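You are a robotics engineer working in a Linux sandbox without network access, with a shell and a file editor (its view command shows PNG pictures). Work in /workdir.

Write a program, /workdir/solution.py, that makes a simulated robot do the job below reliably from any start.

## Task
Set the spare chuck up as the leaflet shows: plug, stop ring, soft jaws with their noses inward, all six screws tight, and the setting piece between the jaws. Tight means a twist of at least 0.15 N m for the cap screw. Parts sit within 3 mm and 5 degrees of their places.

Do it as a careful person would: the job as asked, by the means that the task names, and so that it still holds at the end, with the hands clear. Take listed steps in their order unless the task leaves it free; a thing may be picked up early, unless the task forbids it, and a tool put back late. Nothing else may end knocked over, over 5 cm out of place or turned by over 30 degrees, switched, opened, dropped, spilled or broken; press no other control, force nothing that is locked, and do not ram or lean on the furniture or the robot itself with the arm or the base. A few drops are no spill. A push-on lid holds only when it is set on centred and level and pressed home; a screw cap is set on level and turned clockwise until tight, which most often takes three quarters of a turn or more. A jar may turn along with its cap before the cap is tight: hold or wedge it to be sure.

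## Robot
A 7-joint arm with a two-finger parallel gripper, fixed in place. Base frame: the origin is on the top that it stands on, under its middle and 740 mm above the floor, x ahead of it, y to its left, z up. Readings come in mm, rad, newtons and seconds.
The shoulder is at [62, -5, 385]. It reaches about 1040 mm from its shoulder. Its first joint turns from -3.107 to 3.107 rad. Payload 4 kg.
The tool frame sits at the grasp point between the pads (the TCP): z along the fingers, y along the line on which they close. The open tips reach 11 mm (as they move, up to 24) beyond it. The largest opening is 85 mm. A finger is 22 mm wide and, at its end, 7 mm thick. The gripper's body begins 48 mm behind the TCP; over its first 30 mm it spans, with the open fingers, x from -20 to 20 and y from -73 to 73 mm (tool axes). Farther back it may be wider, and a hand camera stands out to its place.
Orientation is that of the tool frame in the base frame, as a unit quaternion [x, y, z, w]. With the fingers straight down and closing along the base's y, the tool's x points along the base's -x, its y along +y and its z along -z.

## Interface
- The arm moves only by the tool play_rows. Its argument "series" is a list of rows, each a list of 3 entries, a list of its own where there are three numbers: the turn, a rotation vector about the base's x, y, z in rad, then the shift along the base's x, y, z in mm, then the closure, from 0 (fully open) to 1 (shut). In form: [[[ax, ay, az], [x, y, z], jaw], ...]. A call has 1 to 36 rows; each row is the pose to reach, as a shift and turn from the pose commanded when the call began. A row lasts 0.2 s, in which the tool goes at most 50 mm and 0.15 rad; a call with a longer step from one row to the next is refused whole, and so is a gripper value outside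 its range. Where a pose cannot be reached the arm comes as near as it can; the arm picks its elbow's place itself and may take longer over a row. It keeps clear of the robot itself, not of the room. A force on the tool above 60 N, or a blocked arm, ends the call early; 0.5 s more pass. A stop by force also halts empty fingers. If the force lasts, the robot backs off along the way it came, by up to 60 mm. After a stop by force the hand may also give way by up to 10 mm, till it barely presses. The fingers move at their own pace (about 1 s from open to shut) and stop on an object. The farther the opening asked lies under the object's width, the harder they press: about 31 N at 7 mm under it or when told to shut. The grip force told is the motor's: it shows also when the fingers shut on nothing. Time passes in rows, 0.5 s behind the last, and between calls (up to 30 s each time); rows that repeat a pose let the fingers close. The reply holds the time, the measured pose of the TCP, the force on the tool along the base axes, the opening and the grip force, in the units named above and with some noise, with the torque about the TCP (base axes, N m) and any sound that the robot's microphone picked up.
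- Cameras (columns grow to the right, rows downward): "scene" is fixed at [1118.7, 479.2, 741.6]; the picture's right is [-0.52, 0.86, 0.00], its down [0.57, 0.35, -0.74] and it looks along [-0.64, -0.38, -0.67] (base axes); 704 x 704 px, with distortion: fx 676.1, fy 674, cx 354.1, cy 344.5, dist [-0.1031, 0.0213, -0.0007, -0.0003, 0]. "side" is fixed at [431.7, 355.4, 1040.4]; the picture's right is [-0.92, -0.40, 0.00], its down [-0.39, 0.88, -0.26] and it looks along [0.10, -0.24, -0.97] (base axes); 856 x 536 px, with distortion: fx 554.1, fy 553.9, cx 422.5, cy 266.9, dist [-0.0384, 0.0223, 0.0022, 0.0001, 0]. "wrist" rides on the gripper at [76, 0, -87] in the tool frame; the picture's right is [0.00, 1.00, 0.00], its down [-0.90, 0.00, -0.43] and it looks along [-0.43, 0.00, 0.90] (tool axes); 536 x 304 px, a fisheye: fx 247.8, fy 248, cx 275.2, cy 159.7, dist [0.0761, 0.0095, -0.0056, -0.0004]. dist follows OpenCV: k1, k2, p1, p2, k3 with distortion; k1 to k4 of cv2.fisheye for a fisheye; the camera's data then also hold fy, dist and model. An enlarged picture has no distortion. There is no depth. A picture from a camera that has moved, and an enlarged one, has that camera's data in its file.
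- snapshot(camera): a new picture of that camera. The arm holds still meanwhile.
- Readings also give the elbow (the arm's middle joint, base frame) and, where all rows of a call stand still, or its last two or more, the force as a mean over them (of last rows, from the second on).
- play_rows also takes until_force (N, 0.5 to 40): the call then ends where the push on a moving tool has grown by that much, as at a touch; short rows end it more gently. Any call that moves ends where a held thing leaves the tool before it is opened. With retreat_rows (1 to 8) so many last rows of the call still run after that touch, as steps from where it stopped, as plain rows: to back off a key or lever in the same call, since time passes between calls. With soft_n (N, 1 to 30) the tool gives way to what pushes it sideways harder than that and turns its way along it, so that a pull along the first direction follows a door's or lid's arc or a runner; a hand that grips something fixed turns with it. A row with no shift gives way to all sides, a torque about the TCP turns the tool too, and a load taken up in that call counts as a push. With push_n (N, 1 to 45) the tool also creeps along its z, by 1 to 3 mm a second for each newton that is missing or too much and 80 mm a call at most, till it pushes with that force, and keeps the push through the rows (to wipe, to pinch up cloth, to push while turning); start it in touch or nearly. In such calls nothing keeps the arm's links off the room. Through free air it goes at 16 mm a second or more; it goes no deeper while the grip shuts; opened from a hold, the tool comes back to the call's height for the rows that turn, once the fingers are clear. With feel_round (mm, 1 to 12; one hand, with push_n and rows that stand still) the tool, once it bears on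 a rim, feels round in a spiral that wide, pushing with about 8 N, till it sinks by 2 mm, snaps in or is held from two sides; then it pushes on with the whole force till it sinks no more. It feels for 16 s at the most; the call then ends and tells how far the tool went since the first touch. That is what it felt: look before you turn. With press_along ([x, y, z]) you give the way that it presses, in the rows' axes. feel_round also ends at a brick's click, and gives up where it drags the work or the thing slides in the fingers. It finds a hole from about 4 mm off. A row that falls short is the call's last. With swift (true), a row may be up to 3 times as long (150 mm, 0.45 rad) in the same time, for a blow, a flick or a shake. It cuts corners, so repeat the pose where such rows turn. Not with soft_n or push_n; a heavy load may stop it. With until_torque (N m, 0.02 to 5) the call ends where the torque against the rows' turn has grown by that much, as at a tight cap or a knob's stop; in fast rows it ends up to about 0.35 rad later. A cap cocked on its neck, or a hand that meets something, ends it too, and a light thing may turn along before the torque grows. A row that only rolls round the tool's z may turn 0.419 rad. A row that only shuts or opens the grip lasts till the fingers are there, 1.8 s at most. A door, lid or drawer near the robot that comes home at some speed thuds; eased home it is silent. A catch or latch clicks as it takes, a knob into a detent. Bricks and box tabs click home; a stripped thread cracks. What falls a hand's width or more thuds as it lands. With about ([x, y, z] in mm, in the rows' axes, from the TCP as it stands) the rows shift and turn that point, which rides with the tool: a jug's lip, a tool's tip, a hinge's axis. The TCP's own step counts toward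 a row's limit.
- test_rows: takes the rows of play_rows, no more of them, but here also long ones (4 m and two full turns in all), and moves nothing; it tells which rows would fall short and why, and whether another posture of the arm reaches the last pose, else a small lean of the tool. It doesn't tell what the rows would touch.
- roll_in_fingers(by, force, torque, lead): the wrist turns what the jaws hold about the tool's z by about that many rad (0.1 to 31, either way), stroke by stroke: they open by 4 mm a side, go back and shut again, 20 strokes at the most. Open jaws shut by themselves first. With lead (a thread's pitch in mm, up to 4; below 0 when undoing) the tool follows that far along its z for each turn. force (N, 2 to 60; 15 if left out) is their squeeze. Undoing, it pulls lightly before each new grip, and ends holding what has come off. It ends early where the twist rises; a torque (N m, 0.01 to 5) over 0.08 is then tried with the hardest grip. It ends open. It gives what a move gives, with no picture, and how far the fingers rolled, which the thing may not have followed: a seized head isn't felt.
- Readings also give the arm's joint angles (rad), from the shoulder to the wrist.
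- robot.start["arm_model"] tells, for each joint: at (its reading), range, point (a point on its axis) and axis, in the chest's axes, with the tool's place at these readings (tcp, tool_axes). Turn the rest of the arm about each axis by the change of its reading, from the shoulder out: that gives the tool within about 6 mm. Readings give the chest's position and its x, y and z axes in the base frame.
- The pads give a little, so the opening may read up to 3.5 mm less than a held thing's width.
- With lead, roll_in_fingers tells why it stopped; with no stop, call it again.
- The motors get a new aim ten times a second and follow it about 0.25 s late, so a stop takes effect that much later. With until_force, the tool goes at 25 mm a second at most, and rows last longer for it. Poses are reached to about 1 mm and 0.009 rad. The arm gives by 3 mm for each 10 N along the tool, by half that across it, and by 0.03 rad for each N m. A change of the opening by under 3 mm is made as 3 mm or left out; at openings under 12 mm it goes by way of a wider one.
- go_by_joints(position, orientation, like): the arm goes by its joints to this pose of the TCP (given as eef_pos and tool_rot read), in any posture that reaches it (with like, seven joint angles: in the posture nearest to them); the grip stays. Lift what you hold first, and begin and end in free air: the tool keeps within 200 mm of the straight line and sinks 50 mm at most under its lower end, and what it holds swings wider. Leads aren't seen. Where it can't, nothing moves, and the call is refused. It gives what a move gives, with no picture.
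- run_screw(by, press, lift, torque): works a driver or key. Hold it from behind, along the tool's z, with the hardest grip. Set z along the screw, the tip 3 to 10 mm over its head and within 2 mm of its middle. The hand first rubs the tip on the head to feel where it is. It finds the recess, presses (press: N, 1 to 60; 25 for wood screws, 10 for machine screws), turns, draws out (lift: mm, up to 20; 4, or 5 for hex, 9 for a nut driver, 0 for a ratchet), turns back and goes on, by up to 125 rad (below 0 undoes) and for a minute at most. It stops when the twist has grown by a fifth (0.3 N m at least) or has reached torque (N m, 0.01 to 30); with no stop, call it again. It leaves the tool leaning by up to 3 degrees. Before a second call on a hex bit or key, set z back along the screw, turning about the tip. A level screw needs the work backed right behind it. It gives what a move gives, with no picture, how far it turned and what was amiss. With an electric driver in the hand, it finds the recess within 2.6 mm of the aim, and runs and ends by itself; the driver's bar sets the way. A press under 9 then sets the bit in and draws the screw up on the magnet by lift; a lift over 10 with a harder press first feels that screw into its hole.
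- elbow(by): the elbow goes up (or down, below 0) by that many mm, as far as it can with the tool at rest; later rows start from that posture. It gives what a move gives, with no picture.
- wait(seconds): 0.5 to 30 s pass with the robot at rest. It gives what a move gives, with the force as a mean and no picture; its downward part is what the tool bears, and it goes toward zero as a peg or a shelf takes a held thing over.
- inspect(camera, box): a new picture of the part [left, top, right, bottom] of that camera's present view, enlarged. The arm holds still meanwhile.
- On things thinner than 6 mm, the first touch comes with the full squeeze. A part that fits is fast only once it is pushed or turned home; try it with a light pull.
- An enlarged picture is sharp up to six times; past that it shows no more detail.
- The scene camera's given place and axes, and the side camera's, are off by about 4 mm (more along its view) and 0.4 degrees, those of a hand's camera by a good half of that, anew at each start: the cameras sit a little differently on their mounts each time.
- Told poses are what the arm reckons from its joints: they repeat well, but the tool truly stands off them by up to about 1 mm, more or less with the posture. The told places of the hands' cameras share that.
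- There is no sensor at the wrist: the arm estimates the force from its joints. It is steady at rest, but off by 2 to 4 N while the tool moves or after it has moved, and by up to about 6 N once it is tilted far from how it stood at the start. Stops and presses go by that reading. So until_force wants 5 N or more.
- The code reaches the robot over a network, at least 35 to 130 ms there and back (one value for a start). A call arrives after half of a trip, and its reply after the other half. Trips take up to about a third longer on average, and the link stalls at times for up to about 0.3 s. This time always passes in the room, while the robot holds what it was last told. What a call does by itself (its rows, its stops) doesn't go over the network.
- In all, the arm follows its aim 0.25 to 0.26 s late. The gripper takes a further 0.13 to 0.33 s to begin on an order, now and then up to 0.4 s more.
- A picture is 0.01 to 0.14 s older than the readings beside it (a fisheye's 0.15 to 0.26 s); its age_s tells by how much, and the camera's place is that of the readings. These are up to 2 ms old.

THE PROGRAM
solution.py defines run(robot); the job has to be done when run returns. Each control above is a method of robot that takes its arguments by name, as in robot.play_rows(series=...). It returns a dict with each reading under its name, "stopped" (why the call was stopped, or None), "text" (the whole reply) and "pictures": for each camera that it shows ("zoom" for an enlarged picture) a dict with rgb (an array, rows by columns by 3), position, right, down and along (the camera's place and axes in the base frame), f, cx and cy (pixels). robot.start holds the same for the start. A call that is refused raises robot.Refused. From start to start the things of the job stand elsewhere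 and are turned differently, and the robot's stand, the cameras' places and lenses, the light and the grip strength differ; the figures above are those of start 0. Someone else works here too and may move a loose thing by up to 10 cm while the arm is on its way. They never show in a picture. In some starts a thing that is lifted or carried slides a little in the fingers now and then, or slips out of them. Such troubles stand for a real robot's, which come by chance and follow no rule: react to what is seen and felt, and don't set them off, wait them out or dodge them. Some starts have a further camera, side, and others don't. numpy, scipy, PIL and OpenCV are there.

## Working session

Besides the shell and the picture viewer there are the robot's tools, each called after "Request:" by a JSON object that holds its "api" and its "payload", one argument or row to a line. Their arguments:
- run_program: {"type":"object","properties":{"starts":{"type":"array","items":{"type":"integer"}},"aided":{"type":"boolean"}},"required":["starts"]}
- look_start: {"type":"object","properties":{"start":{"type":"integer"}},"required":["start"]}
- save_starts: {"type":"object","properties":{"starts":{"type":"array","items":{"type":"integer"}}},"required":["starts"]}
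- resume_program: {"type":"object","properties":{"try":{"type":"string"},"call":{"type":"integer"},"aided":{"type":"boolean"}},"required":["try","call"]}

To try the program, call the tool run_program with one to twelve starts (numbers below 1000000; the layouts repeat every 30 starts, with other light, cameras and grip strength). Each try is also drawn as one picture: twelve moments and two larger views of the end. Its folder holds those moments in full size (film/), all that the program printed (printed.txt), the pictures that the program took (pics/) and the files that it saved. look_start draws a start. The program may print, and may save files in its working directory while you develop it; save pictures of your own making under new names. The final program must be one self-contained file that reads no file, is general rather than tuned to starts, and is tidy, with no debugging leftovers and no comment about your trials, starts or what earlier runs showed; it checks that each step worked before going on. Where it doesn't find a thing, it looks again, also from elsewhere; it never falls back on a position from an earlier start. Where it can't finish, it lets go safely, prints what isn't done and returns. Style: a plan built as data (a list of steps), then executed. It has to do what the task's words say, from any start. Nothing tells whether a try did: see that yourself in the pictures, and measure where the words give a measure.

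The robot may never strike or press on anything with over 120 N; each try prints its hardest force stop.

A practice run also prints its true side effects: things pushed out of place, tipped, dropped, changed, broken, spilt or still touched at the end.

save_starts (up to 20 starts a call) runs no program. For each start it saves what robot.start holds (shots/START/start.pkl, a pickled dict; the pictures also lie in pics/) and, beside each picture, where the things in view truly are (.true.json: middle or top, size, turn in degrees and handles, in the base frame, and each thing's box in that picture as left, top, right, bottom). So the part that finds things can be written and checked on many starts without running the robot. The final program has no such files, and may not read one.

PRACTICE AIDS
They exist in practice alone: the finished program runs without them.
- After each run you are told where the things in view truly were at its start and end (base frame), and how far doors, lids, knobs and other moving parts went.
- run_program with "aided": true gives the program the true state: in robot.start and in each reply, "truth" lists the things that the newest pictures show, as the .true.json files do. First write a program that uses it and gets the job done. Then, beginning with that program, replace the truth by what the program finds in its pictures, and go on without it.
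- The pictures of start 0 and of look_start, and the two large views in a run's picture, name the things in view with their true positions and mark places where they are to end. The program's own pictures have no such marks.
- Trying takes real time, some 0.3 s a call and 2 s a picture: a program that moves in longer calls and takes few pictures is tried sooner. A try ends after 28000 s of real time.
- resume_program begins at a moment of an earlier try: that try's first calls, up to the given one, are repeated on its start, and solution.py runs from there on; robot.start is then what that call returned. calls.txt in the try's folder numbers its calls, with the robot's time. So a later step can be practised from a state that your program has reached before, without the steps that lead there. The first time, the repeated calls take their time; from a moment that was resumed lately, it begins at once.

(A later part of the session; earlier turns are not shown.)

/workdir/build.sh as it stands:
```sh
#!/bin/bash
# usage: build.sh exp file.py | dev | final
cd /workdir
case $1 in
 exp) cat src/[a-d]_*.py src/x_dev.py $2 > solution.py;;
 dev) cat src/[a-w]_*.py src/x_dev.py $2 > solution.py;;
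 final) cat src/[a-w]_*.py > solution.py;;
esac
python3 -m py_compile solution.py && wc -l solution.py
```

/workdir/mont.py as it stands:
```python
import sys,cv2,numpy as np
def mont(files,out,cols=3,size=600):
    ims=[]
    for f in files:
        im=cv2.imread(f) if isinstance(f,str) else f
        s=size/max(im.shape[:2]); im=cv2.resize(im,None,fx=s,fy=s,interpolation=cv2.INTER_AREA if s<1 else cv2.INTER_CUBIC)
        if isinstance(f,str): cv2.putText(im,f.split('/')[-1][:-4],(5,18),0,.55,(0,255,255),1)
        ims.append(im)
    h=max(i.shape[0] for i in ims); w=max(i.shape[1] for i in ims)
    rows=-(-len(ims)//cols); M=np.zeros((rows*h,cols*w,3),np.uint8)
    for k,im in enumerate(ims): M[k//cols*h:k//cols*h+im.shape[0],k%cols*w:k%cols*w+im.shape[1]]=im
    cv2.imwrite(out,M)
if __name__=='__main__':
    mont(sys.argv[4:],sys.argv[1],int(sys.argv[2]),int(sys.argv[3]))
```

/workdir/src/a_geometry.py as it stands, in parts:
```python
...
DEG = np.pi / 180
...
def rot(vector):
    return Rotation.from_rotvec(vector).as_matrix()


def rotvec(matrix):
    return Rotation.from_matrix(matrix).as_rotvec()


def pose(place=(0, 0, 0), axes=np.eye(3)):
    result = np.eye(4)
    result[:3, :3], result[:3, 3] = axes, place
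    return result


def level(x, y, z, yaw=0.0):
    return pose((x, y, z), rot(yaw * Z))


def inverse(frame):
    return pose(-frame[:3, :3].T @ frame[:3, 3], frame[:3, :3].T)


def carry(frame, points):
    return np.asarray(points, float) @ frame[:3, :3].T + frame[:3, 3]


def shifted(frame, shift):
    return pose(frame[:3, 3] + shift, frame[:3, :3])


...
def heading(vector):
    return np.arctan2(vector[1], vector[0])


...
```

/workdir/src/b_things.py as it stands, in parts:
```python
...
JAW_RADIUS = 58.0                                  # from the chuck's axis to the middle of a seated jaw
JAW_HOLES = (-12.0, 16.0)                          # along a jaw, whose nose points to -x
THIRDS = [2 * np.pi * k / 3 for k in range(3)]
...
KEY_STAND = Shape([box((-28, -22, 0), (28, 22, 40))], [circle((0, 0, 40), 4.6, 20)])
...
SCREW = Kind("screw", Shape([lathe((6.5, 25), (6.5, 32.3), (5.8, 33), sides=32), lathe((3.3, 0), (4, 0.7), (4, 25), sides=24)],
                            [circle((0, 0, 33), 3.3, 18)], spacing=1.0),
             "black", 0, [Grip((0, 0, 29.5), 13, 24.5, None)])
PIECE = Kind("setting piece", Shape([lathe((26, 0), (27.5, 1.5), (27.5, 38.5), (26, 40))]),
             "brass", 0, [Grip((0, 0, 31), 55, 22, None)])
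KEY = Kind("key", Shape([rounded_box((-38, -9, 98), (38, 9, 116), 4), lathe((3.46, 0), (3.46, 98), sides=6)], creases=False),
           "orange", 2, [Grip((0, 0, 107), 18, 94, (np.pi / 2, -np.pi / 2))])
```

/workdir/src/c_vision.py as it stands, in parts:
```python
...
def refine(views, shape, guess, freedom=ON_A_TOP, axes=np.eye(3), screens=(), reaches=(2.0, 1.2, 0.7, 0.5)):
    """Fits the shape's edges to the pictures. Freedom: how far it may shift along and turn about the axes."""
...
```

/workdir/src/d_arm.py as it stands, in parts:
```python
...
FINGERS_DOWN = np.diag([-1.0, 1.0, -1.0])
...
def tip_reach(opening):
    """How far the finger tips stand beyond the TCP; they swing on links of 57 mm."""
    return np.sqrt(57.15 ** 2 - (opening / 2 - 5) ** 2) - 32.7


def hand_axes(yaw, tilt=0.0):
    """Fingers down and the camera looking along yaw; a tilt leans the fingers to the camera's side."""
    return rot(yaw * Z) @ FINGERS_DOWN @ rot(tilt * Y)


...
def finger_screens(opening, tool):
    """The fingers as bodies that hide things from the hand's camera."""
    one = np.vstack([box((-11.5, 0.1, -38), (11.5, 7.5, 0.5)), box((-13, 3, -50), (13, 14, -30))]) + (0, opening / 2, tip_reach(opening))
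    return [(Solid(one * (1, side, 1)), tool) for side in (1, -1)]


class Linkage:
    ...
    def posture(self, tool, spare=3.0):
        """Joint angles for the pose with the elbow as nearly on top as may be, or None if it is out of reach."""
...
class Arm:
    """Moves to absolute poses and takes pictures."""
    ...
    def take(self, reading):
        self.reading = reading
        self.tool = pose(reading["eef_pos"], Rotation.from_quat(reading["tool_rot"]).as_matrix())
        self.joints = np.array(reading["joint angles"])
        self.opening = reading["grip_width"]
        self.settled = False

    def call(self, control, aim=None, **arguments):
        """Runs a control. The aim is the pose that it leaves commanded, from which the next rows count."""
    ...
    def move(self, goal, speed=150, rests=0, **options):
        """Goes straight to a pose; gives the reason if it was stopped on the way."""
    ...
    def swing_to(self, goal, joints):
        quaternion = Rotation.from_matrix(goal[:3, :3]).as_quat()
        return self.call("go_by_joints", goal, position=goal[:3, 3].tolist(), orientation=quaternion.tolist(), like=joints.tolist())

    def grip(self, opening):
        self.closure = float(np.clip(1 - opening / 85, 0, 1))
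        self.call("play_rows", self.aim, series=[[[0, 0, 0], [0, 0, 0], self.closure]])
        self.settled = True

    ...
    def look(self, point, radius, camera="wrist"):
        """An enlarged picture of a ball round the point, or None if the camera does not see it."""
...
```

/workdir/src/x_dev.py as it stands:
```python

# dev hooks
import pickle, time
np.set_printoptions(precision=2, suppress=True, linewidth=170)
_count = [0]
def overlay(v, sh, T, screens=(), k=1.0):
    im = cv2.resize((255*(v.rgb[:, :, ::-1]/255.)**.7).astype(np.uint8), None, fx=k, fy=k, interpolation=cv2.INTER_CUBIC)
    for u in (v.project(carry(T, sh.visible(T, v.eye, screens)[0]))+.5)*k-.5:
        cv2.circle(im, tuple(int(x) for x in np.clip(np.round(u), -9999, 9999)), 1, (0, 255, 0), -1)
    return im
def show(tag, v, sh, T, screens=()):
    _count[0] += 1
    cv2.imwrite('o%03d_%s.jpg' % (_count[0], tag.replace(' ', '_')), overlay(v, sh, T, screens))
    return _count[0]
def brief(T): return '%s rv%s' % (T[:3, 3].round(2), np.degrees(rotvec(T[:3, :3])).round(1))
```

```bash
cd /workdir; grep -v "^ \(grip\|lift\|open\|down\|rest\)" runs/009_start0/printed.txt; tail -1 runs/009_start0/calls.txt
```

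```text
chuck [519.81 -10.16   0.  ] rv[ -0.    0.  -90.2] [ 73.23  -0.05 -86.46] rv[-19.7 -19.6  88.5] 0.7881455399061033
plug [823.03  74.38   0.08] rv[ 0.  -0.   2.6] 0.91
  err [ 0.3   0.17 -0.24]
 inhand lifted [-0.05  0.13  0.17] [0.04 0.16 0.15] 0.92
 inhand hover [-0.06 -0.03  0.06] [0.06 0.37 0.04] 0.85
  err [ 0.26  0.23 27.15]
 in 49.3 [520.1, -17.1, 97.8] [-2.1, -1.0, 3.0] [-0.01, -0.13, -0.1] 15.9 30.9 None []
  err [ 0.36 -0.27 -0.15]
 inhand in [ 1.78 -0.02 -2.52] [-0.47  0.39 -0.05] 0.64
 seated [0.9  0.02 3.3 ] rv[-0.   0.3 -0.3] 0.6
stop ring [864.45 -51.86   0.08] rv[0.  0.  0.1] 1.0
  err [ 0.48  0.2  -0.12]
 inhand lifted [-0.15 -0.12  0.12] [ 0.03 -0.2   0.08] 0.92
 inhand hover [ 0.16 -0.03 -0.14] [0.03 0.88 0.01] 0.82
  err [-0.48  0.11 19.23]
 in 82.8 [519.8, -16.2, 102.6] [-0.8, -1.1, -0.9] [0.17, -0.27, -0.18] 50.0 30.2 None []
  err [0.02 0.21 5.43]
 inhand in [-0.68  0.03  0.59] [ 0.08 -2.83 -0.14] 0.75
 seated [-0.41  0.12  0.56] rv[ 0.4  1.4 -0. ] 0.7
soft jaw [716.88 110.18  -0.28] rv[   0.1    0.  -165.6] 0.8
  err [-0.5  -0.13  0.31]
 inhand lifted [ 0.09 -0.06  0.05] [ 0.13  0.62 -0.03] 0.85
 inhand hover [-0.04 -0.02  0.02] [-0.1   0.32  0.11] 0.88
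  err [ 0.2  -0.31  8.93]
 in 113.2 [520.1, -69.4, 108.2] [-0.7, -2.0, 3.5] [0.24, -0.05, 0.13] 30.0 30.7 None []
  err [ 0.5  -0.71 -0.07]
 inhand in [-0.03 -0.01 -0.26] [ 0.04 -0.24 -0.02] 0.86
 seated [ 0.13  0.37 -0.05] rv[-0.1  0.7 -0.2] 0.87
soft jaw [753.94  23.7   -0.56] rv[ 0.  -0.  95.6] 0.95
  err [-0.84 -0.19 -0.11]
 inhand lifted [-0.59  0.34  0.35] [ 0.08  0.54 -0.08] 0.83
 inhand hover [ 0.1   0.02 -0.08] [ 0.07 -0.39 -0.04] 0.92
  err [-0.24 -0.63  8.92]
 in 140.0 [571.1, 18.5, 110.0] [-3.6, -0.4, 6.3] [0.05, -0.09, -0.02] 30.0 31.1 None []
  err [-0.24 -1.13  0.92]
 inhand in [ 0.11 -0.04 -0.11] [0.15 0.13 0.01] 0.88
 seated [-1.37  0.22 -1.51] rv[-0.1  0.4 -0.2] 0.82
soft jaw [ 706.62 -164.54   -0.54] rv[ 0.  -0.  10.7] 0.82
  err [-0.1   0.26 -0.93]
 inhand lifted [-0.22 -0.04  0.42] [-0.08  0.25  0.07] 0.91
 inhand hover [-0.01 -0.06  0.01] [ 0.14 -0.26 -0.02] 0.9
  err [0.36 0.4  9.39]
 in 167.7 [469.2, 18.8, 108.1] [1.6, -1.7, 1.1] [0.06, -0.11, -0.02] 30.0 31.1 None []
  err [ 0.86 -0.9  -0.71]
 inhand in [ 0.1   0.01 -0.12] [0.03 0.15 0.01] 0.86
 seated [-0.64  0.55 -0.62] rv[ 0.5 -0.1 -0.3] 0.91
screw [337.17 132.5    6.13] rv[-0.  0.  0.] 0.62
  err [ 0.13  0.09 -0.36]
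 inhand lifted [ 0.62  0.01 -1.46] [ 0.27 -1.2   0.  ] 0.7
 inhand hover [ 0.2  -0.02 -0.43] [-0.07 -0.33 -0.01] 0.76
  err [-0.28 -0.11 28.55]
 in 192.8 [519.8, -58.0, 131.9] [0.4, -0.6, -0.3] [0.11, 0.02, 0.1] 13.3 30.9 None []
  err [ 0.12 -0.31  0.15]
 inhand in [ 0.54  0.11 -0.65] [-0.44  0.47 -0.02] 0.58
 seated [ 0.25  1.91 -0.15] rv[-0.4 -0.7 -0.1] 0.75
screw [337.04  96.48   6.15] rv[-0.   0.   0.1] 0.65
  err [-0.44 -0.18 -0.38]
 inhand lifted [ 0.49 -0.12 -1.85] [-0.45 -1.46 -0.03] 0.66
 inhand hover [-0.11 -0.04  0.17] [-0.03 -0.06 -0.01] 0.68
  err [-0.34  0.11 28.75]
 in 214.8 [519.3, -85.7, 131.8] [-0.6, -0.3, 0.0] [0.12, -0.11, 0.01] 13.3 30.8 None []
  err [-0.44 -0.29  0.05]
 inhand in [ 0.51  0.13 -0.75] [-0.55 -0.05 -0.06] 0.56
 seated [ 0.06 -1.    0.53] rv[-1.1  0.   0. ] 0.32
screw [305.1  132.53   6.15] rv[-0.   0.  -0.7] 0.63
  err [-0.2   0.07 -0.28]
 inhand lifted [ 0.63 -0.01 -2.01] [-0.55 -1.46 -0.02] 0.67
 inhand hover [ 0.11 -0.1  -0.26] [-0.22 -0.24  0.01] 0.75
  err [-0.   -0.15 29.1 ]
 in 237.6 [560.1, 11.3, 131.8] [-0.5, -0.8, 0.9] [0.17, -0.02, -0.03] 13.3 30.7 None []
  err [0.1  0.25 0.3 ]
 inhand in [ 1.45  0.02 -0.68] [0.01 4.97 0.01] 0.58
 seated [0.55 1.23 1.5 ] rv[ 0.6 -1.3  0.1] 0.35
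screw [305.12  96.59   6.16] rv[-0.   0.  -0.3] 0.62
  err [-0.52  0.01 -0.09]
 inhand lifted [ 0.75 -0.13 -2.1 ] [-0.52 -1.51 -0.  ] 0.77
 inhand hover [-0.19 -0.05  0.19] [-0.35  0.03 -0.02] 0.65
  err [-0.1  -0.31 29.26]
 in 260.9 [584.4, 25.1, 131.7] [-0.2, 0.5, 0.9] [0.06, -0.04, -0.01] 13.3 31.3 None []
  err [ 0.2  -0.21 -0.34]
 inhand in [ 1.21  0.08 -0.6 ] [-0.45  4.13 -0.02] 0.52
 seated [ 0.25 -1.81 -0.62] rv[-1.5 -0.2  0. ] 0.29
screw [273.15 132.5    6.14] rv[-0.   0.   0.1] 0.62
  err [-0.25 -0.5  -0.27]
 inhand lifted [ 0.59 -0.09 -1.74] [-0.69 -1.64 -0.03] 0.7
 inhand hover [ 0.15 -0.05 -0.3 ] [-0.02 -0.33 -0.06] 0.78
  err [-0.38 -0.59 28.9 ]
 in 284.2 [480.2, 10.3, 131.7] [-0.2, -1.4, 0.5] [0.39, -0.07, -0.02] 13.3 30.7 None []
  err [ 0.02 -0.29  0.2 ]
 inhand in [ 1.04 -0.02 -0.33] [-0.01  4.22 -0.01] 0.58
 seated [ 0.73  1.88 -0.39] rv[-0.2 -1.  -0.1] 0.75
unreachable [273.  97. 150.] rv[127.3 127.3   0. ]
Traceback (most recent call last):
  File "solution.py", line 652, in run
    job(SCREW,level(x,y,6),-90*DEG,0,C@level(0,0,0,THIRDS[k//2])@level(JAW_RADIUS+JAW_HOLES[k%2],0,JAW_TOP-22),-90*DEG,above=32,stop=0)
    ~~~^^^^^^^^^^^^^^^^^^^^^^^^^^^^^^^^^^^^^^^^^^^^^^^^^^^^^^^^^^^^^^^^^^^^^^^^^^^^^^^^^^^^^^^^^^^^^^^^^^^^^^^^^^^^^^^^^^^^^^^^^^^^^^^^
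  File "solution.py", line 622, in job
    J(pose(G[:3,3]-G[:3,2]*(150-G[2,3]),G[:3,:3])); a.move(shifted(G,-45*G[:3,2]),rests=2)
    ~^^^^^^^^^^^^^^^^^^^^^^^^^^^^^^^^^^^^^^^^^^^^^
  File "solution.py", line 604, in J
    if q is None: print('unreachable',brief(T)); raise Trouble('reach')
                                                 ^^^^^^^^^^^^^^^^^^^^^^
<run_path>.Trouble: reach
223 290.3 s play_rows
```

```bash
cd /workdir; cat > exp3.py <<'EOF'


def run(robot):
    s0=pickle.load(open('/workdir/shots/0/start.pkl','rb')); _,C,mount=pickle.load(open('/workdir/runs/009_start0/keep.pkl','rb'))
    now=robot.start; robot.start=s0; a=Arm(robot); a.take(now); a.aim=a.tool; a.mount=mount; a.closure=1-a.opening/85
    K=a.linkage; keep=[]
    def st(t): r=a.reading; print(t,r['time_s'],r['eef_pos'],np.degrees(rotvec(a.tool[:3,:3]@FINGERS_DOWN)).round(1),r['force'],r['moment'],r['grip_width'],r['gripper_force'],r['stopped'],r['joint angles'])
    def J(T): a.swing_to(T,K.posture(T))
    P=level(320,-50,6); R=hand_axes(0.)
    a.grip(36); J(pose((320,-50,230),R)); a.move(pose((320,-50,170),R),rests=2)
    v=a.look(carry(P,[0,0,80]),60); S=finger_screens(a.opening,a.tool)+[(KEY_STAND.solids[0],level(320,-50,0))]
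    f=refine([v],KEY.shape,P,screens=S); show('key',v,KEY.shape,f.pose,S); print(brief(f.pose),f.quality); P=f.pose
    f=refine([v],KEY_STAND,level(320,-50,0),screens=finger_screens(a.opening,a.tool)+[(s,P) for s in KEY.shape.solids]); show('stand',v,KEY_STAND,f.pose); print(brief(f.pose),f.quality)
    G=pose(carry(P,[0,0,94+tip_reach(18)]),hand_axes(heading(P[:3,0]))); print(brief(G))
    a.move(G,until_force=8); st('down'); a.grip(0); st('grip'); held=inverse(a.tool)@P
    a.move(shifted(a.aim,50*Z),speed=60); st('lift'); a.move(shifted(a.aim,80*Z),rests=2)
    def see(tag,r=60):
        T=a.tool@held; v=a.look(carry(T,[0,0,60]),r); T=a.tool@held; show(tag,v,KEY.shape,T,finger_screens(a.opening,a.tool)); keep.append((tag,v,T))
        v=a.look(carry(T,[0,0,10]),25); show(tag+'tip',v,KEY.shape,T,finger_screens(a.opening,a.tool))
        v=a.look(carry(T,[0,0,50]),80,'scene'); show(tag+'scene',v,KEY.shape,T)
    see('held')
    for k in range(2):
        top=carry(C@level(0,0,0,THIRDS[0]),[JAW_RADIUS+JAW_HOLES[k],0,111.5])
        T=pose(top+6*Z,rot((heading(P[:3,0])+(0,np.pi)[0])*Z))@inverse(held)
        J(shifted(T,25*Z)); a.move(T,rests=2); st('over'); see('over')
        for n in range(3):
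            a.call('run_screw',by=60,press=10,lift=5,torque=0.6); st('screw'); print(a.reading['text'])
            if 'twist' in a.reading['text'] : break
        see('after')
        a.move(shifted(a.aim,30*Z),rests=2); st('up')
        v=a.look(top,30); show('done',v,SCREW.shape,pose(top-(33+7)*Z))
EOF
./build.sh exp exp3.py
```

```text
628 solution.py
```

Request:
{"api": "resume_program", "payload": {
  "try": "runs/009_start0",
  "call": 222
}}

```text
start 0: the program ran to its end; ended at 659 s after 39 calls; force stops 0; side effects: jaw key is still touched; picture: runs/010_start0/film.png
truly, at the start (base frame, mm): bore plug middle [823.0, 75.0, 15.0], turned 31.0 degrees; stop ring middle [865.0, -51.0, 8.0], turned -35.0 degrees; setting piece middle [207.0, 50.0, 20.0], turned -21.0 degrees; soft jaw middle [718.0, 111.0, 14.0], turned -165.0 degrees; soft jaw middle [754.0, 25.0, 14.0], turned 96.0 degrees; soft jaw middle [708.0, -164.0, 14.0], turned 11.0 degrees; cap screw middle [337.0, 133.0, 23.0], turned 0.0 degrees; cap screw middle [305.0, 133.0, 23.0], turned 0.0 degrees; cap screw middle [273.0, 133.0, 23.0], turned 0.0 degrees; cap screw middle [337.0, 97.0, 23.0], turned 0.0 degrees; cap screw middle [305.0, 97.0, 23.0], turned 0.0 degrees; cap screw middle [273.0, 97.0, 23.0], turned 0.0 degrees; t-handle hex key middle [320.0, -50.0, 64.0], turned 180.0 degrees
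truly, at the end (base frame, mm): bore plug middle [520.0, -10.0, 69.0], turned 115.0 degrees; stop ring middle [520.0, -10.0, 78.0], turned 59.0 degrees; setting piece middle [207.0, 50.0, 20.0], turned -21.0 degrees; soft jaw middle [520.0, -68.0, 93.0], turned -90.0 degrees; soft jaw middle [570.0, 19.0, 93.0], turned 30.0 degrees; soft jaw middle [470.0, 19.0, 93.0], turned 150.0 degrees; cap screw middle [520.0, -56.0, 89.0], turned -176.0 degrees; cap screw middle [560.0, 13.0, 95.0], turned 0.0 degrees; cap screw middle [480.0, 13.0, 95.0], turned -1.0 degrees; cap screw middle [520.0, -84.0, 90.0], turned -74.0 degrees; cap screw middle [584.0, 27.0, 95.0], turned 3.0 degrees; cap screw middle [273.0, 97.0, 23.0], turned 0.0 degrees; t-handle hex key middle [517.0, -83.0, 199.0], turned 159.0 degrees; leaflet middle [410.0, -316.0, 133.0], turned -176.0 degrees
[-0.9, -1.1, -1.3]
moment: [0.37, -0.09, -0.01]
grip_width: 18.1
gripper_force: 30.7
joint angles: [-0.806, 1.021, -1.323, 1.7, 1.04, 1.295, 0.827]
elbow: [298.9, -264.1, 609.9]
chest position: [-0.1, 0.2, 384.8]
chest axes: [[1.0, 0.0, 0.0], [0.0, 1.0, 0.0], [0.0, 0.0, 1.0]]
turned: 5.445
stopped: the grip bears no more twist
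up 455.6 [519.8, -55.8, 249.3] [ -0.1  -0.4 -89.7] [-0.5, -1.1, -0.8] [0.3, 0.01, 0.09] 18.1 30.7 None [-0.817, 0.986, -1.368, 1.663, 0.998, 1.353, 0.853]
over 467.9 [519.7, -84.0, 235.7] [-0.5  0.1  0.2] [-0.7, -1.2, -1.9] [0.4, -0.06, -0.05] 18.1 30.8 None [0.12, 0.581, 0.452, 1.703, -0.295, 0.927, -2.691]
screw 531.0 [517.8, -83.3, 229.1] [  -0.1   -2.3 -130.3] [0.5, -0.1, 0.2] [0.17, 0.06, 0.01] 18.1 30.6 the bit has found no recess [-0.384, 0.585, -0.332, 1.714, 0.276, 0.873, 0.794]
time_s: 531.0
eef_pos: [517.8, -83.3, 229.1]
tool_rot: [0.908, 0.42, -0.001, 0.016]
force: [0.5, -0.1, 0.2]
mean force: [-0.55, -0.37, 2.75]
moment: [0.17, 0.06, 0.01]
grip_width: 18.1
gripper_force: 30.6
joint angles: [-0.384, 0.585, -0.332, 1.714, 0.276, 0.873, 0.794]
elbow: [271.0, -92.0, 737.0]
chest position: [-0.1, 0.2, 384.8]
chest axes: [[1.0, 0.0, 0.0], [0.0, 1.0, 0.0], [0.0, 0.0, 1.0]]
turned: 0.0
stopped: the bit has found no recess
screw 598.9 [516.7, -83.3, 228.1] [  0.2  -1.2 -29.5] [-0.5, 0.5, -1.2] [0.15, -0.11, 0.06] 18.1 30.9 None [0.321, 0.646, 0.782, 1.754, -0.555, 0.953, -2.971]
time_s: 598.9
eef_pos: [516.7, -83.3, 228.1]
tool_rot: [0.255, 0.967, 0.002, 0.01]
force: [-0.5, 0.5, -1.2]
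moment: [0.15, -0.11, 0.06]
grip_width: 18.1
gripper_force: 30.9
joint angles: [0.321, 0.646, 0.782, 1.754, -0.555, 0.953, -2.971]
elbow: [306.0, 74.0, 717.9]
chest position: [-0.1, 0.2, 384.8]
chest axes: [[1.0, 0.0, 0.0], [0.0, 1.0, 0.0], [0.0, 0.0, 1.0]]
turned: 6.126
screw 655.8 [517.7, -82.9, 229.2] [ -0.5   0.  -20.7] [0.2, -0.1, -1.1] [0.15, 0.2, -0.01] 18.1 30.8 None [0.127, 0.586, 0.461, 1.721, -0.311, 0.908, -3.046]
time_s: 655.8
eef_pos: [517.7, -82.9, 229.2]
tool_rot: [0.18, 0.984, -0.004, 0.0]
force: [0.2, -0.1, -1.1]
moment: [0.15, 0.2, -0.01]
grip_width: 18.1
gripper_force: 30.8
joint angles: [0.127, 0.586, 0.461, 1.721, -0.311, 0.908, -3.046]
elbow: [294.1, 23.9, 734.0]
chest position: [-0.1, 0.2, 384.8]
chest axes: [[1.0, 0.0, 0.0], [0.0, 1.0, 0.0], [0.0, 0.0, 1.0]]
turned: 13.526
up 658.4 [517.7, -82.8, 259.3] [ -0.3  -0.1 -20.7] [-0.1, 0.3, -1.4] [0.07, 0.05, -0.01] 18.1 30.3 None [0.199, 0.559, 0.574, 1.684, -0.342, 1.0, -3.014]
```

```bash
cd /workdir; grep -v "^\(eef\|tool_rot\|force\|moment\|grip\|joint\|elbow\|chest\|time_s\)" runs/010_start0/printed.txt | head -30; ls runs/010_start0; python3 mont.py tmp/a.png 4 400 runs/010_start0/o0{01,02,03,04,05,06,07,08,09,10,11,12}*.jpg
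```

```text
[320.01 -49.91   5.92] rv[-0.  -0.  -0.1] 0.4895833333333333
[320.68 -50.01   0.79] rv[ 0.   0.  -0.1] 0.5135135135135135
[319.99 -49.91 124.23] rv[  0.2 180.    0. ]
down 307.6 [320.3, -49.8, 123.5] [-0.3  0.   0.1] [-1.2, -1.4, -0.6] [0.31, -0.12, 0.05] 36.3 0.1 None [0.096, 0.564, 0.377, 2.459, -0.918, 0.244, -2.009]
lift 310.6 [320.0, -49.7, 174.5] [-0.2  0.   0.1] [-0.7, -0.8, -1.3] [0.29, -0.19, 0.15] 18.1 30.8 None [0.356, 0.424, 0.709, 2.426, -0.632, 0.464, -2.255]
over 316.3 [519.6, -56.1, 235.5] [-0.2  0.   0.1] [0.0, -1.6, -1.4] [0.27, -0.07, 0.06] 18.1 30.9 None [0.19, 0.574, 0.471, 1.719, -0.309, 0.922, -2.737]
screw 371.4 [519.7, -54.6, 229.4] [ -0.5  -0.3 -29.4] [-0.2, -0.9, 0.1] [0.32, 0.16, -0.03] 18.1 30.7 None [0.394, 0.654, 0.794, 1.74, -0.541, 0.976, -3.047]
turned: 5.253
screw 425.8 [517.9, -54.9, 229.9] [ -0.5  -0.2 -20.6] [0.5, -0.7, -1.8] [0.14, 0.18, -0.06] 18.1 31.0 None [0.248, 0.592, 0.55, 1.738, -0.368, 0.911, -3.047]
turned: 13.544
screw 453.0 [519.7, -56.4, 219.3] [ -0.1  -0.4 -89.7] [-0.9, -1.1, -1.3] [0.37, -0.09, -0.01] 18.1 30.7 the grip bears no more twist [-0.806, 1.021, -1.323, 1.7, 1.04, 1.295, 0.827]
turned: 5.445
stopped: the grip bears no more twist
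up 455.6 [519.8, -55.8, 249.3] [ -0.1  -0.4 -89.7] [-0.5, -1.1, -0.8] [0.3, 0.01, 0.09] 18.1 30.7 None [-0.817, 0.986, -1.368, 1.663, 0.998, 1.353, 0.853]
over 467.9 [519.7, -84.0, 235.7] [-0.5  0.1  0.2] [-0.7, -1.2, -1.9] [0.4, -0.06, -0.05] 18.1 30.8 None [0.12, 0.581, 0.452, 1.703, -0.295, 0.927, -2.691]
screw 531.0 [517.8, -83.3, 229.1] [  -0.1   -2.3 -130.3] [0.5, -0.1, 0.2] [0.17, 0.06, 0.01] 18.1 30.6 the bit has found no recess [-0.384, 0.585, -0.332, 1.714, 0.276, 0.873, 0.794]
mean force: [-0.55, -0.37, 2.75]
turned: 0.0
stopped: the bit has found no recess
screw 598.9 [516.7, -83.3, 228.1] [  0.2  -1.2 -29.5] [-0.5, 0.5, -1.2] [0.15, -0.11, 0.06] 18.1 30.9 None [0.321, 0.646, 0.782, 1.754, -0.555, 0.953, -2.971]
turned: 6.126
screw 655.8 [517.7, -82.9, 229.2] [ -0.5   0.  -20.7] [0.2, -0.1, -1.1] [0.15, 0.2, -0.01] 18.1 30.8 None [0.127, 0.586, 0.461, 1.721, -0.311, 0.908, -3.046]
turned: 13.526
up 658.4 [517.7, -82.8, 259.3] [ -0.3  -0.1 -20.7] [-0.1, 0.3, -1.4] [0.07, 0.05, -0.01] 18.1 30.3 None [0.199, 0.559, 0.574, 1.684, -0.342, 1.0, -3.014]
calls.txt
film
film.png
o001_key.jpg
o002_stand.jpg
o003_held.jpg
o004_heldtip.jpg
o005_heldscene.jpg
o006_over.jpg
o007_overtip.jpg
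o008_overscene.jpg
o009_after.jpg
o010_aftertip.jpg
o011_afterscene.jpg
o012_done.jpg
o013_over.jpg
o014_overtip.jpg
o015_overscene.jpg
o016_after.jpg
o017_aftertip.jpg
o018_afterscene.jpg
o019_done.jpg
pics
printed.txt
solution.py
```

View /workdir/tmp/a.png

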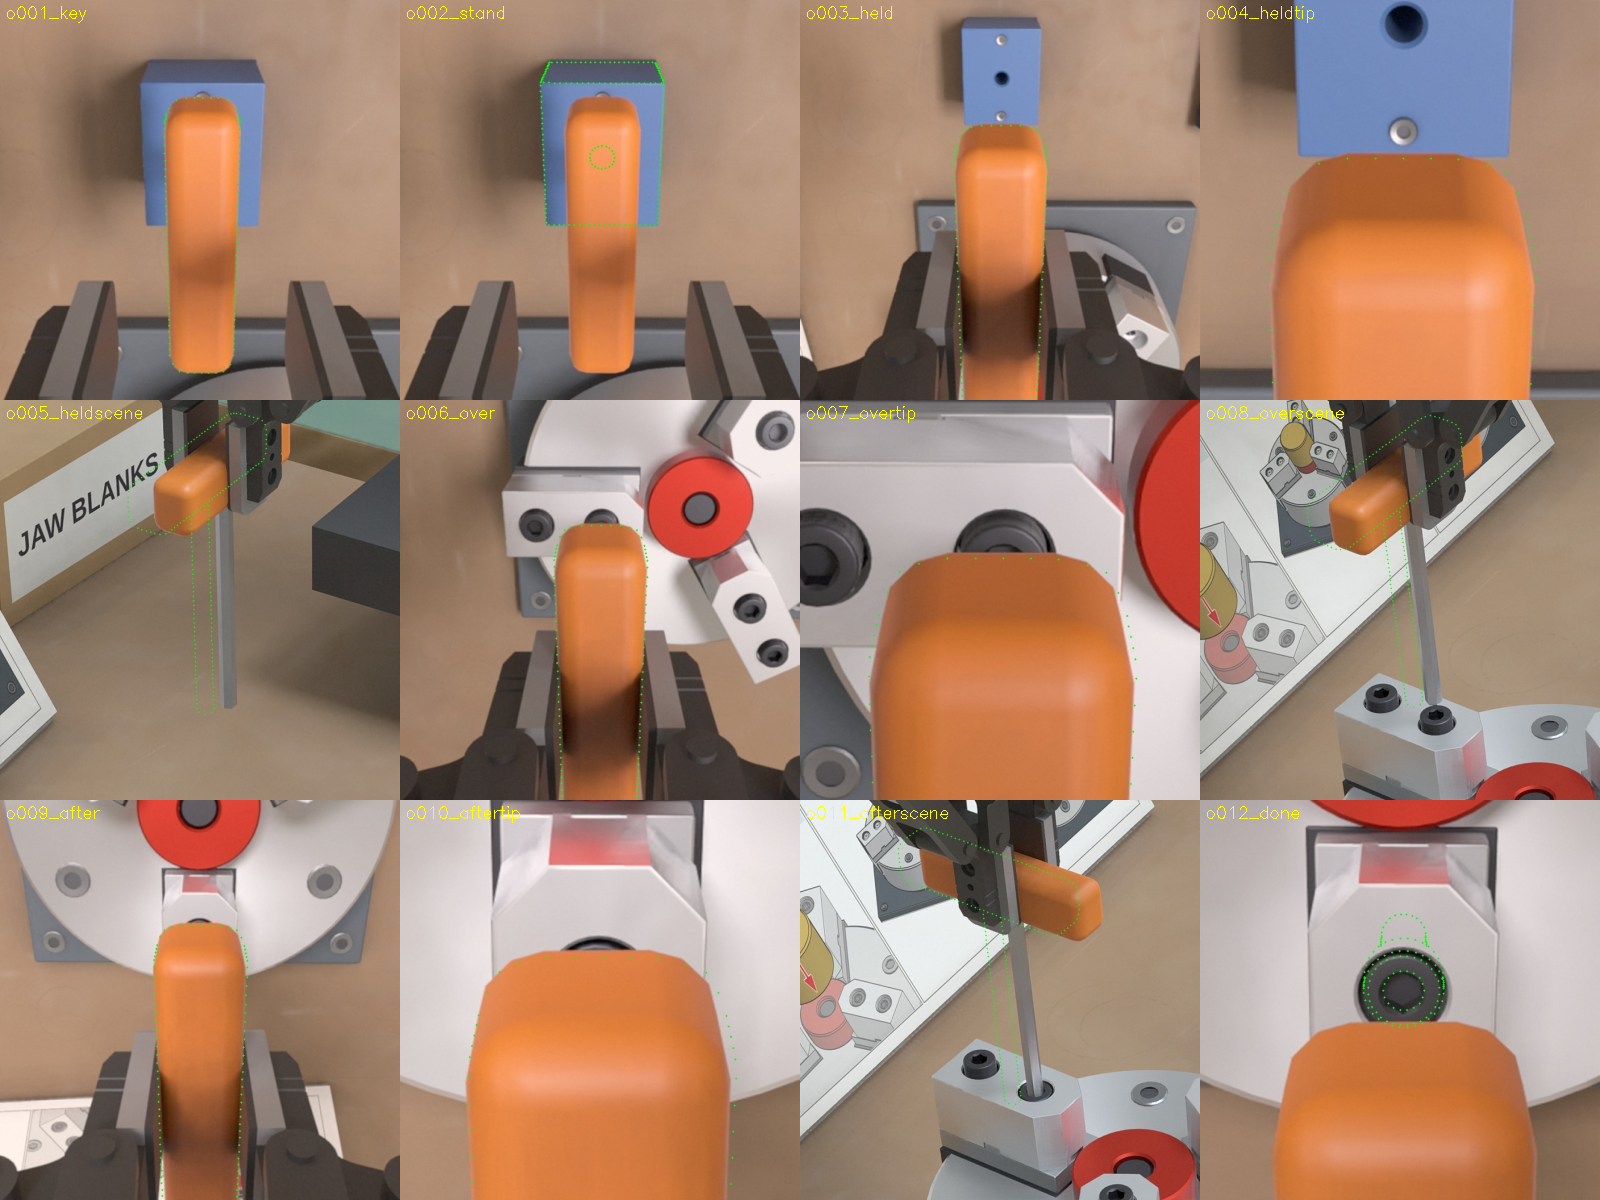

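```bash
cd /workdir
python3 - <<'EOF'
s=open('exp3.py').read()
i=s.index("    see('held')")
s=s[:i]+'''    print([t for t in a.reading.get('truth',[]) if 'screw' in t['name'] or 'key' in t['name']][:7])
    for k,tq in ((0,.3),(3,.45)):
        top=carry(C@level(0,0,0,THIRDS[k//2]),[JAW_RADIUS+JAW_HOLES[k%2],0,111.5])
        T=pose(top+5*Z,rot((heading(P[:3,0])+60*DEG)*Z))@inverse(held)
        J(shifted(T,25*Z)); a.move(T,rests=2); st('over'); see('over')
        for n in range(6):
            t0=time.time(); a.call('run_screw',by=60,press=10,lift=5,torque=tq); st('screw'); print('   turned',a.reading.get('turned'),'tip',carry(a.tool@held,[0,0,0])-top, [k for k in a.reading if k not in now],'real',time.time()-t0)
            if a.reading['stopped'] and 'recess' not in a.reading['stopped']: break
            tip=carry(a.tool@held,[0,0,0]); a.move(shifted(a.aim,7*Z)); 
            a.move(pose((*top[:2],tip[2]+7),rot(heading((a.tool@held)[:3,0])*Z))@inverse(held),rests=2)
        see('after')
        v=a.robot.snapshot(camera='scene'); print([t for t in v.get('truth',[]) if 'screw' in t['name'] or 'key' in t['name']][:7])
        a.move(shifted(a.aim,30*Z),rests=2); st('up')
    T=P@inverse(held); J(shifted(T,125*Z)); a.move(shifted(T,40*Z),rests=2); see('back'); a.move(shifted(T,-2*Z),until_force=8); st('in'); a.grip(36); a.move(shifted(a.aim,60*Z))
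    # piece
    Q=level(207,50,0); g=PIECE.grips[0]
    for t in range(0,60,3):
        R=hand_axes(200*DEG+0*np.pi,-t*DEG); c=carry(Q,g.point); depth=(c[2]-g.floor-11*abs(np.sin(t*DEG)))/np.cos(t*DEG); G=pose(c-(tip_reach(55)-depth)*R[:,2],R)
        print(t,K.posture(G),K.posture(shifted(G,-60*R[:,2])),K.posture(shifted(G,100*Z)))
'''
open('exp3.py','w').write(s)
EOF
./build.sh exp exp3.py
```

```text
636 solution.py
```

Request:
{"api": "resume_program", "payload": {
  "try": "runs/009_start0",
  "call": 222,
  "aided": true
}}

```text
start 0: the program ran to its end; ended at 854 s after 61 calls; force stops 0; side effects: none; picture: runs/011_start0/film.png
truly, at the start (base frame, mm): bore plug middle [823.0, 75.0, 15.0], turned 31.0 degrees; stop ring middle [865.0, -51.0, 8.0], turned -35.0 degrees; setting piece middle [207.0, 50.0, 20.0], turned -21.0 degrees; soft jaw middle [718.0, 111.0, 14.0], turned -165.0 degrees; soft jaw middle [754.0, 25.0, 14.0], turned 96.0 degrees; soft jaw middle [708.0, -164.0, 14.0], turned 11.0 degrees; cap screw middle [337.0, 133.0, 23.0], turned 0.0 degrees; cap screw middle [305.0, 133.0, 23.0], turned 0.0 degrees; cap screw middle [273.0, 133.0, 23.0], turned 0.0 degrees; cap screw middle [337.0, 97.0, 23.0], turned 0.0 degrees; cap screw middle [305.0, 97.0, 23.0], turned 0.0 degrees; cap screw middle [273.0, 97.0, 23.0], turned 0.0 degrees; t-handle hex key middle [320.0, -50.0, 64.0], turned 180.0 degrees
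truly, at the end (base frame, mm): bore plug middle [520.0, -10.0, 69.0], turned 115.0 degrees; stop ring middle [520.0, -10.0, 78.0], turned 59.0 degrees; setting piece middle [207.0, 50.0, 20.0], turned -21.0 degrees; soft jaw middle [520.0, -68.0, 93.0], turned -90.0 degrees; soft jaw middle [570.0, 19.0, 93.0], turned 30.0 degrees; soft jaw middle [470.0, 19.0, 93.0], turned 150.0 degrees; cap screw middle [520.0, -56.0, 89.0], turned -158.0 degrees; cap screw middle [560.0, 13.0, 95.0], turned 0.0 degrees; cap screw middle [480.0, 13.0, 95.0], turned -1.0 degrees; cap screw middle [520.0, -84.0, 95.0], turned 0.0 degrees; cap screw middle [584.0, 27.0, 89.0], turned -162.0 degrees; cap screw middle [273.0, 97.0, 23.0], turned 0.0 degrees; t-handle hex key middle [320.0, -50.0, 64.0], turned -180.0 degrees; leaflet middle [410.0, -316.0, 133.0], turned -176.0 degrees; jaw blank carton middle [60.0, -355.0, 42.0], turned 175.0 degrees
]}, {'name': 't-handle hex key', 'centre': [584.0, 27.0, 159.0], 'size': [76.0, 18.0, 116.0], 'yaw': -78.0, 'tilt': 0, 'foot_top_z': [101.0, 217.0]}]
up 842.3 [583.5, 26.9, 249.1] [ -0.4  -0.1 101.9] [-0.1, -0.5, -1.6] [0.31, 0.03, -0.08] 18.1 30.6 None [-0.169, 0.682, -0.377, 1.457, 0.274, 1.049, -1.63]
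in 851.3 [320.5, -49.9, 123.9] [-0.1  0.2 -0.1] [0.9, -0.7, 0.4] [0.38, 0.15, 0.1] 18.1 31.3 stopped in row 2: the force on the tool changed by as much as was asked; the commanded pose now lies on the row's line, as far along as the tool got [0.134, 0.572, 0.435, 2.457, -0.976, 0.278, -1.946]
0 None None None
3 None None None
6 None None None
9 None None None
12 None None None
15 None [ 0.34  0.67 -0.    2.49  0.01  0.24 -0.  ] None
18 [ 0.34  0.91 -0.    2.48  0.06  0.07 -0.05] [0.34 0.69 0.   2.43 0.01 0.34 0.  ] [0.34 0.52 0.   2.47 0.01 0.46 0.  ]
21 [ 0.34  0.91 -0.    2.43  0.03  0.17 -0.02] [0.34 0.71 0.   2.37 0.01 0.42 0.  ] [ 0.34  0.55 -0.    2.43  0.01  0.53  0.  ]
24 [ 0.34  0.93 -0.    2.37  0.02  0.26 -0.01] [0.34 0.74 0.   2.31 0.01 0.51 0.  ] [0.34 0.58 0.   2.38 0.01 0.6  0.  ]
27 [ 0.34  0.94 -0.    2.32  0.02  0.35 -0.  ] [ 0.34  0.77 -0.    2.25  0.01  0.59  0.  ] [ 0.34  0.61 -0.    2.33  0.01  0.67  0.  ]
30 [ 0.34  0.96  0.    2.27  0.01  0.44 -0.  ] [ 0.34  0.81 -0.    2.19  0.01  0.66  0.  ] [0.34 0.65 0.   2.29 0.01 0.73 0.  ]
33 [ 0.34  0.98 -0.    2.21  0.01  0.52 -0.  ] [0.34 0.84 0.   2.14 0.01 0.74 0.  ] [ 0.34  0.68 -0.    2.24  0.01  0.79  0.  ]
36 [ 0.34  1.01  0.    2.16  0.01  0.6  -0.  ] [ 0.34  0.88 -0.    2.08  0.01  0.81  0.  ] [0.34 0.72 0.   2.2  0.01 0.85 0.  ]
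39 [ 0.34  1.04  0.    2.11  0.01  0.68 -0.  ] [0.34 0.92 0.   2.02 0.01 0.88 0.  ] [0.34 0.76 0.   2.15 0.01 0.91 0.  ]
42 [0.34 1.07 0.   2.06 0.01 0.75 0.  ] [ 0.34  0.96 -0.    1.96  0.01  0.95  0.  ] [0.34 0.79 0.   2.11 0.01 0.97 0.  ]
45 [ 0.34  1.1  -0.    2.    0.01  0.83  0.  ] [ 0.34  1.   -0.    1.9   0.01  1.02  0.  ] [0.34 0.83 0.   2.07 0.01 1.03 0.  ]
48 [0.34 1.13 0.   1.95 0.01 0.9  0.  ] [0.34 1.05 0.   1.84 0.01 1.09 0.  ] [ 0.34  0.87 -0.    2.02  0.01  1.08  0.  ]
51 [ 0.34  1.16 -0.    1.9   0.01  0.97  0.  ] [0.34 1.09 0.   1.78 0.01 1.16 0.  ] [ 0.34  0.91 -0.    1.98  0.01  1.14  0.  ]
54 [0.34 1.2  0.   1.85 0.01 1.04 0.  ] [ 0.34  1.14 -0.    1.72  0.01  1.23  0.  ] [ 0.34  0.95 -0.    1.94  0.01  1.2   0.  ]
57 [ 0.34  1.24 -0.    1.8   0.01  1.1   0.  ] [0.34 1.18 0.   1.66 0.01 1.29 0.  ] [0.34 0.99 0.   1.89 0.01 1.25 0.  ]
```

```bash
cd /workdir; cut -c1-900 runs/011_start0/printed.txt | head -40
```

```text
[320.14 -50.01   5.9 ] rv[-0.  -0.  -0.1] 0.5
[320.76 -50.12   0.76] rv[ 0.   0.  -0.2] 0.5
[320.12 -50.01 124.21] rv[  0.2 180.    0. ]
down 307.6 [319.8, -49.8, 123.5] [0.  0.1 0.2] [-1.4, -0.9, -0.6] [0.27, -0.18, 0.1] 36.3 0.1 None [0.093, 0.565, 0.38, 2.459, -0.929, 0.251, -1.991]
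grip 309.2 [319.8, -49.8, 123.7] [ 0.1  0.1 -0.2] [-1.6, -0.7, -0.2] [0.26, -0.22, 0.1] 18.1 30.7 None [0.093, 0.564, 0.382, 2.459, -0.93, 0.253, -1.995]
lift 310.8 [320.5, -49.6, 174.3] [ 0.1  0.  -0.2] [0.1, -0.1, -2.1] [0.16, 0.02, 0.1] 18.1 30.8 None [0.353, 0.428, 0.709, 2.423, -0.641, 0.469, -2.248]
[{'name': 'cap screw', 'centre': [520.0, -56.0, 95.0], 'size': [13.0, 13.0, 33.0], 'yaw': 0.0, 'tilt': 0, 'foot_top_z': [78.0, 111.0]}, {'name': 'cap screw', 'centre': [560.0, 13.0, 95.0], 'size': [13.0, 13.0, 33.0], 'yaw': 0.0, 'tilt': 0, 'foot_top_z': [78.0, 111.0]}, {'name': 'cap screw', 'centre': [480.0, 13.0, 95.0], 'size': [13.0, 13.0, 33.0], 'yaw': -1.0, 'tilt': 0, 'foot_top_z': [78.0, 111.0]}, {'name': 'cap screw', 'centre': [520.0, -84.0, 95.0], 'size': [13.0, 13.0, 33.0], 'yaw': 0.0, 'tilt': 0, 'foot_top_z': [78.0, 111.0]}, {'name': 'cap screw', 'centre': [584.0, 27.0, 95.0], 'size': [13.0, 13.0, 33.0], 'yaw': 3.0, 'tilt': 0, 'foot_top_z': [78.0, 111.0]}, {'name': 'cap screw', 'centre': [273.0, 97.0, 23.0], 'size': [13.0, 13.0, 33.0], 'yaw': 0.0, 'tilt': 0, 'foot_top_z': [6.0, 39.0]}, {'name': 't-handle hex key', 'centre': [321.0, -51.0, 194.0], 'size': [76.0, 18.0, 116.0], 'ya
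over 317.0 [519.3, -55.8, 234.6] [ 0.1  0.  59.9] [0.7, -1.1, -1.7] [0.17, 0.16, -0.1] 18.1 30.8 None [-0.131, 0.552, -0.007, 1.705, 0.003, 0.887, -1.976]
screw 378.7 [519.7, -55.2, 229.5] [  0.1   0.3 -28.9] [-0.1, -1.4, -1.2] [0.35, -0.01, 0.0] 18.1 30.7 None [0.374, 0.656, 0.778, 1.728, -0.538, 0.991, -3.039]
   turned 6.301 tip [-0.41  0.69  0.2 ] ['turned'] real 47.6854932308197
screw 443.4 [520.0, -55.9, 222.3] [   0.5   -0.4 -178.1] [-0.6, -1.5, -1.9] [0.33, -0.25, 0.02] 18.1 30.7 the bit has found no recess [-0.194, 0.571, -0.106, 1.724, 0.08, 0.843, 0.084]
   turned 0.0 tip [ 0.35  0.23 -7.01] ['mean force', 'turned'] real 46.95653557777405
screw 510.2 [518.9, -55.3, 229.4] [  0.1   0.1 -25.3] [-0.1, -0.7, -0.9] [0.18, 0.06, -0.04] 18.1 30.8 None [0.318, 0.627, 0.681, 1.733, -0.471, 0.956, -3.033]
   turned 4.904 tip [-0.72  0.48  0.1 ] ['turned'] real 70.44780540466309
screw 562.4 [520.6, -56.3, 219.3] [  0.5   0.2 167.3] [0.2, -0.8, 0.8] [0.34, 0.12, -0.01] 18.1 30.4 the twist has grown [-0.644, 0.757, -0.857, 1.695, 0.661, 1.011, -0.672]
   turned 0.087 tip [ -0.36   0.26 -10.  ] ['turned'] real 53.61266040802002
[{'name': 'cap screw', 'centre': [520.0, -56.0, 89.0], 'size': [13.0, 13.0, 33.0], 'yaw': -158.0, 'tilt': 0, 'foot_top_z': [73.0, 106.0]}, {'name': 'cap screw', 'centre': [560.0, 13.0, 95.0], 'size': [13.0, 13.0, 33.0], 'yaw': 0.0, 'tilt': 0, 'foot_top_z': [78.0, 111.0]}, {'name': 'cap screw', 'centre': [480.0, 13.0, 95.0], 'size': [13.0, 13.0, 33.0], 'yaw': -1.0, 'tilt': 0, 'foot_top_z': [78.0, 111.0]}, {'name': 'cap screw', 'centre': [520.0, -84.0, 95.0], 'size': [13.0, 13.0, 33.0], 'yaw': 0.0, 'tilt': 0, 'foot_top_z': [78.0, 111.0]}, {'name': 'cap screw', 'centre': [584.0, 27.0, 95.0], 'size': [13.0, 13.0, 33.0], 'yaw': 3.0, 'tilt': 0, 'foot_top_z':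 [78.0, 111.0]}, {'name': 'cap screw', 'centre': [273.0, 97.0, 23.0], 'size': [13.0, 13.0, 33.0], 'yaw': 0.0, 'tilt': 0, 'foot_top_z': [6.0, 39.0]}, {'name': 't-handle hex key', 'centre': [520.0, -56.0, 159.0], 'size': [76.0, 18.0, 116.0], 
up 565.1 [520.2, -56.1, 248.9] [  0.5   0.3 167.4] [-0.2, -0.5, -0.9] [0.34, 0.07, 0.01] 18.1 30.4 None [-0.658, 0.712, -0.883, 1.66, 0.614, 1.075, -0.634]
over 571.4 [583.5, 26.6, 234.3] [ 0.2  0.1 60. ] [-0.2, 0.5, -2.1] [0.07, 0.1, -0.09] 18.1 30.8 None [0.059, 0.668, 0.021, 1.477, -0.017, 0.998, -2.128]
screw 634.7 [579.7, 26.7, 228.9] [ -0.8   0.3 -95.2] [-1.4, -0.2, -0.2] [0.26, -0.06, -0.01] 18.1 30.5 the bit has found no recess [-0.428, 0.871, -0.909, 1.464, 0.716, 1.173, 0.883]
   turned 0.0 tip [-6.27 -1.09 -0.32] ['mean force', 'turned'] real 55.0427303314209
screw 679.7 [584.4, 27.0, 228.3] [-0.5 -0.5 49.5] [-1.0, -0.5, 5.0] [0.12, 0.12, 0.01] 18.1 30.5 the bit has found no recess [-0.546, 1.37, -1.735, 1.468, 1.395, 1.749, 3.053]
   turned 0.0 tip [ 2.26  0.04 -0.93] ['mean force', 'turned'] real 34.33438754081726
screw 741.7 [581.5, 28.4, 231.4] [-0.6 -0.2  1.4] [0.0, 0.1, -1.7] [0.21, 0.1, 0.05] 18.1 31.2 None [0.206, 0.67, 0.244, 1.503, -0.168, 0.986, -3.039]
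   turned 4.904 tip [-1.54  0.14  2.17] ['turned'] real 51.20899415016174
screw 797.9 [583.1, 27.4, 226.8] [-0.2  0.5 -2.9] [0.2, 0.4, -1.7] [0.0, -0.01, -0.03] 18.1 31.0 None [0.246, 0.693, 0.33, 1.489, -0.244, 1.007, -3.046]
   turned 3.159 tip [-1.41 -0.17 -2.44] ['turned'] real 50.38899779319763
screw 839.5 [583.4, 26.6, 219.2] [ -0.4  -0.1 101.9] [0.5, 0.3, 0.0] [0.07, 0.2, 0.06] 18.1 30.4 the twist has grown [-0.168, 0.723, -0.37, 1.494, 0.297, 0.976, -1.648]
   turned 6.301 tip [  0.31   0.35 -10.04] ['turned'] real 29.977017879486084
[{'name': 'cap screw', 'centre': [520.0, -56.0, 89.0], 'size': [13.0, 13.0, 33.0], 'yaw': -158.0, 'tilt': 0, 'foot_top_z': [73.0, 106.0]}, {'name': 'cap screw', 'centre': [560.0, 13.0, 95.0], 'size': [13.0, 13.0, 33.0], 'yaw': 0.0, 'tilt': 0, 'foot_top_z': [78.0, 111.0]}, {'name': 'cap screw', 'centre': [480.0, 13.0, 95.0], 'size': [13.0, 13.0, 33.0], 'yaw': -1.0, 'tilt': 0, 'foot_top_z': [78.0, 111.0]}, {'name': 'cap screw', 'centre': [520.0, -84.0, 95.0], 'size': [13.0, 13.0, 33.0], 'yaw': 0.0, 'tilt': 0, 'foot_top_z': [78.0, 111.0]}, {'name': 'cap screw', 'centre': [584.0, 27.0, 89.0], 'size': [13.0, 13.0, 33.0], 'yaw': -162.0, 'tilt': 0, 'foot_top_z': [73.0, 106.0]}, {'name': 'cap screw', 'centre': [273.0, 97.0, 23.0], 'size': [13.0, 13.0, 33.0], 'yaw': 0.0, 'tilt': 0, 'foot_top_z': [6.0, 39.0]}, {'name': 't-handle hex key', 'centre': [584.0, 27.0, 159.0], 'size': [76.0, 18.0, 116.0]
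up 842.3 [583.5, 26.9, 249.1] [ -0.4  -0.1 101.9] [-0.1, -0.5, -1.6] [0.31, 0.03, -0.08] 18.1 30.6 None [-0.169, 0.682, -0.377, 1.457, 0.274, 1.049, -1.63]
in 851.3 [320.5, -49.9, 123.9] [-0.1  0.2 -0.1] [0.9, -0.7, 0.4] [0.38, 0.15, 0.1] 18.1 31.3 stopped in row 2: the force on the tool changed by as much as was asked; the commanded pose now lies on the row's line, as far along as the tool got [0.134, 0.572, 0.435, 2.457, -0.976, 0.278, -1.946]
0 None None None
3 None None None
6 None None None
9 None None None
12 None None None
15 None [ 0.34  0.67 -0.    2.49  0.01  0.24 -0.  ] None
18 [ 0.34  0.91 -0.    2.48  0.06  0.07 -0.05] [0.34 0.69 0.   2.43 0.01 0.34 0.  ] [0.34 0.52 0.   2.47 0.01 0.46 0.  ]
21 [ 0.34  0.91 -0.    2.43  0.03  0.17 -0.02] [0.34 0.71 0.   2.37 0.01 0.42 0.  ] [ 0.34  0.55 -0.    2.43  0.01  0.53  0.  ]
```

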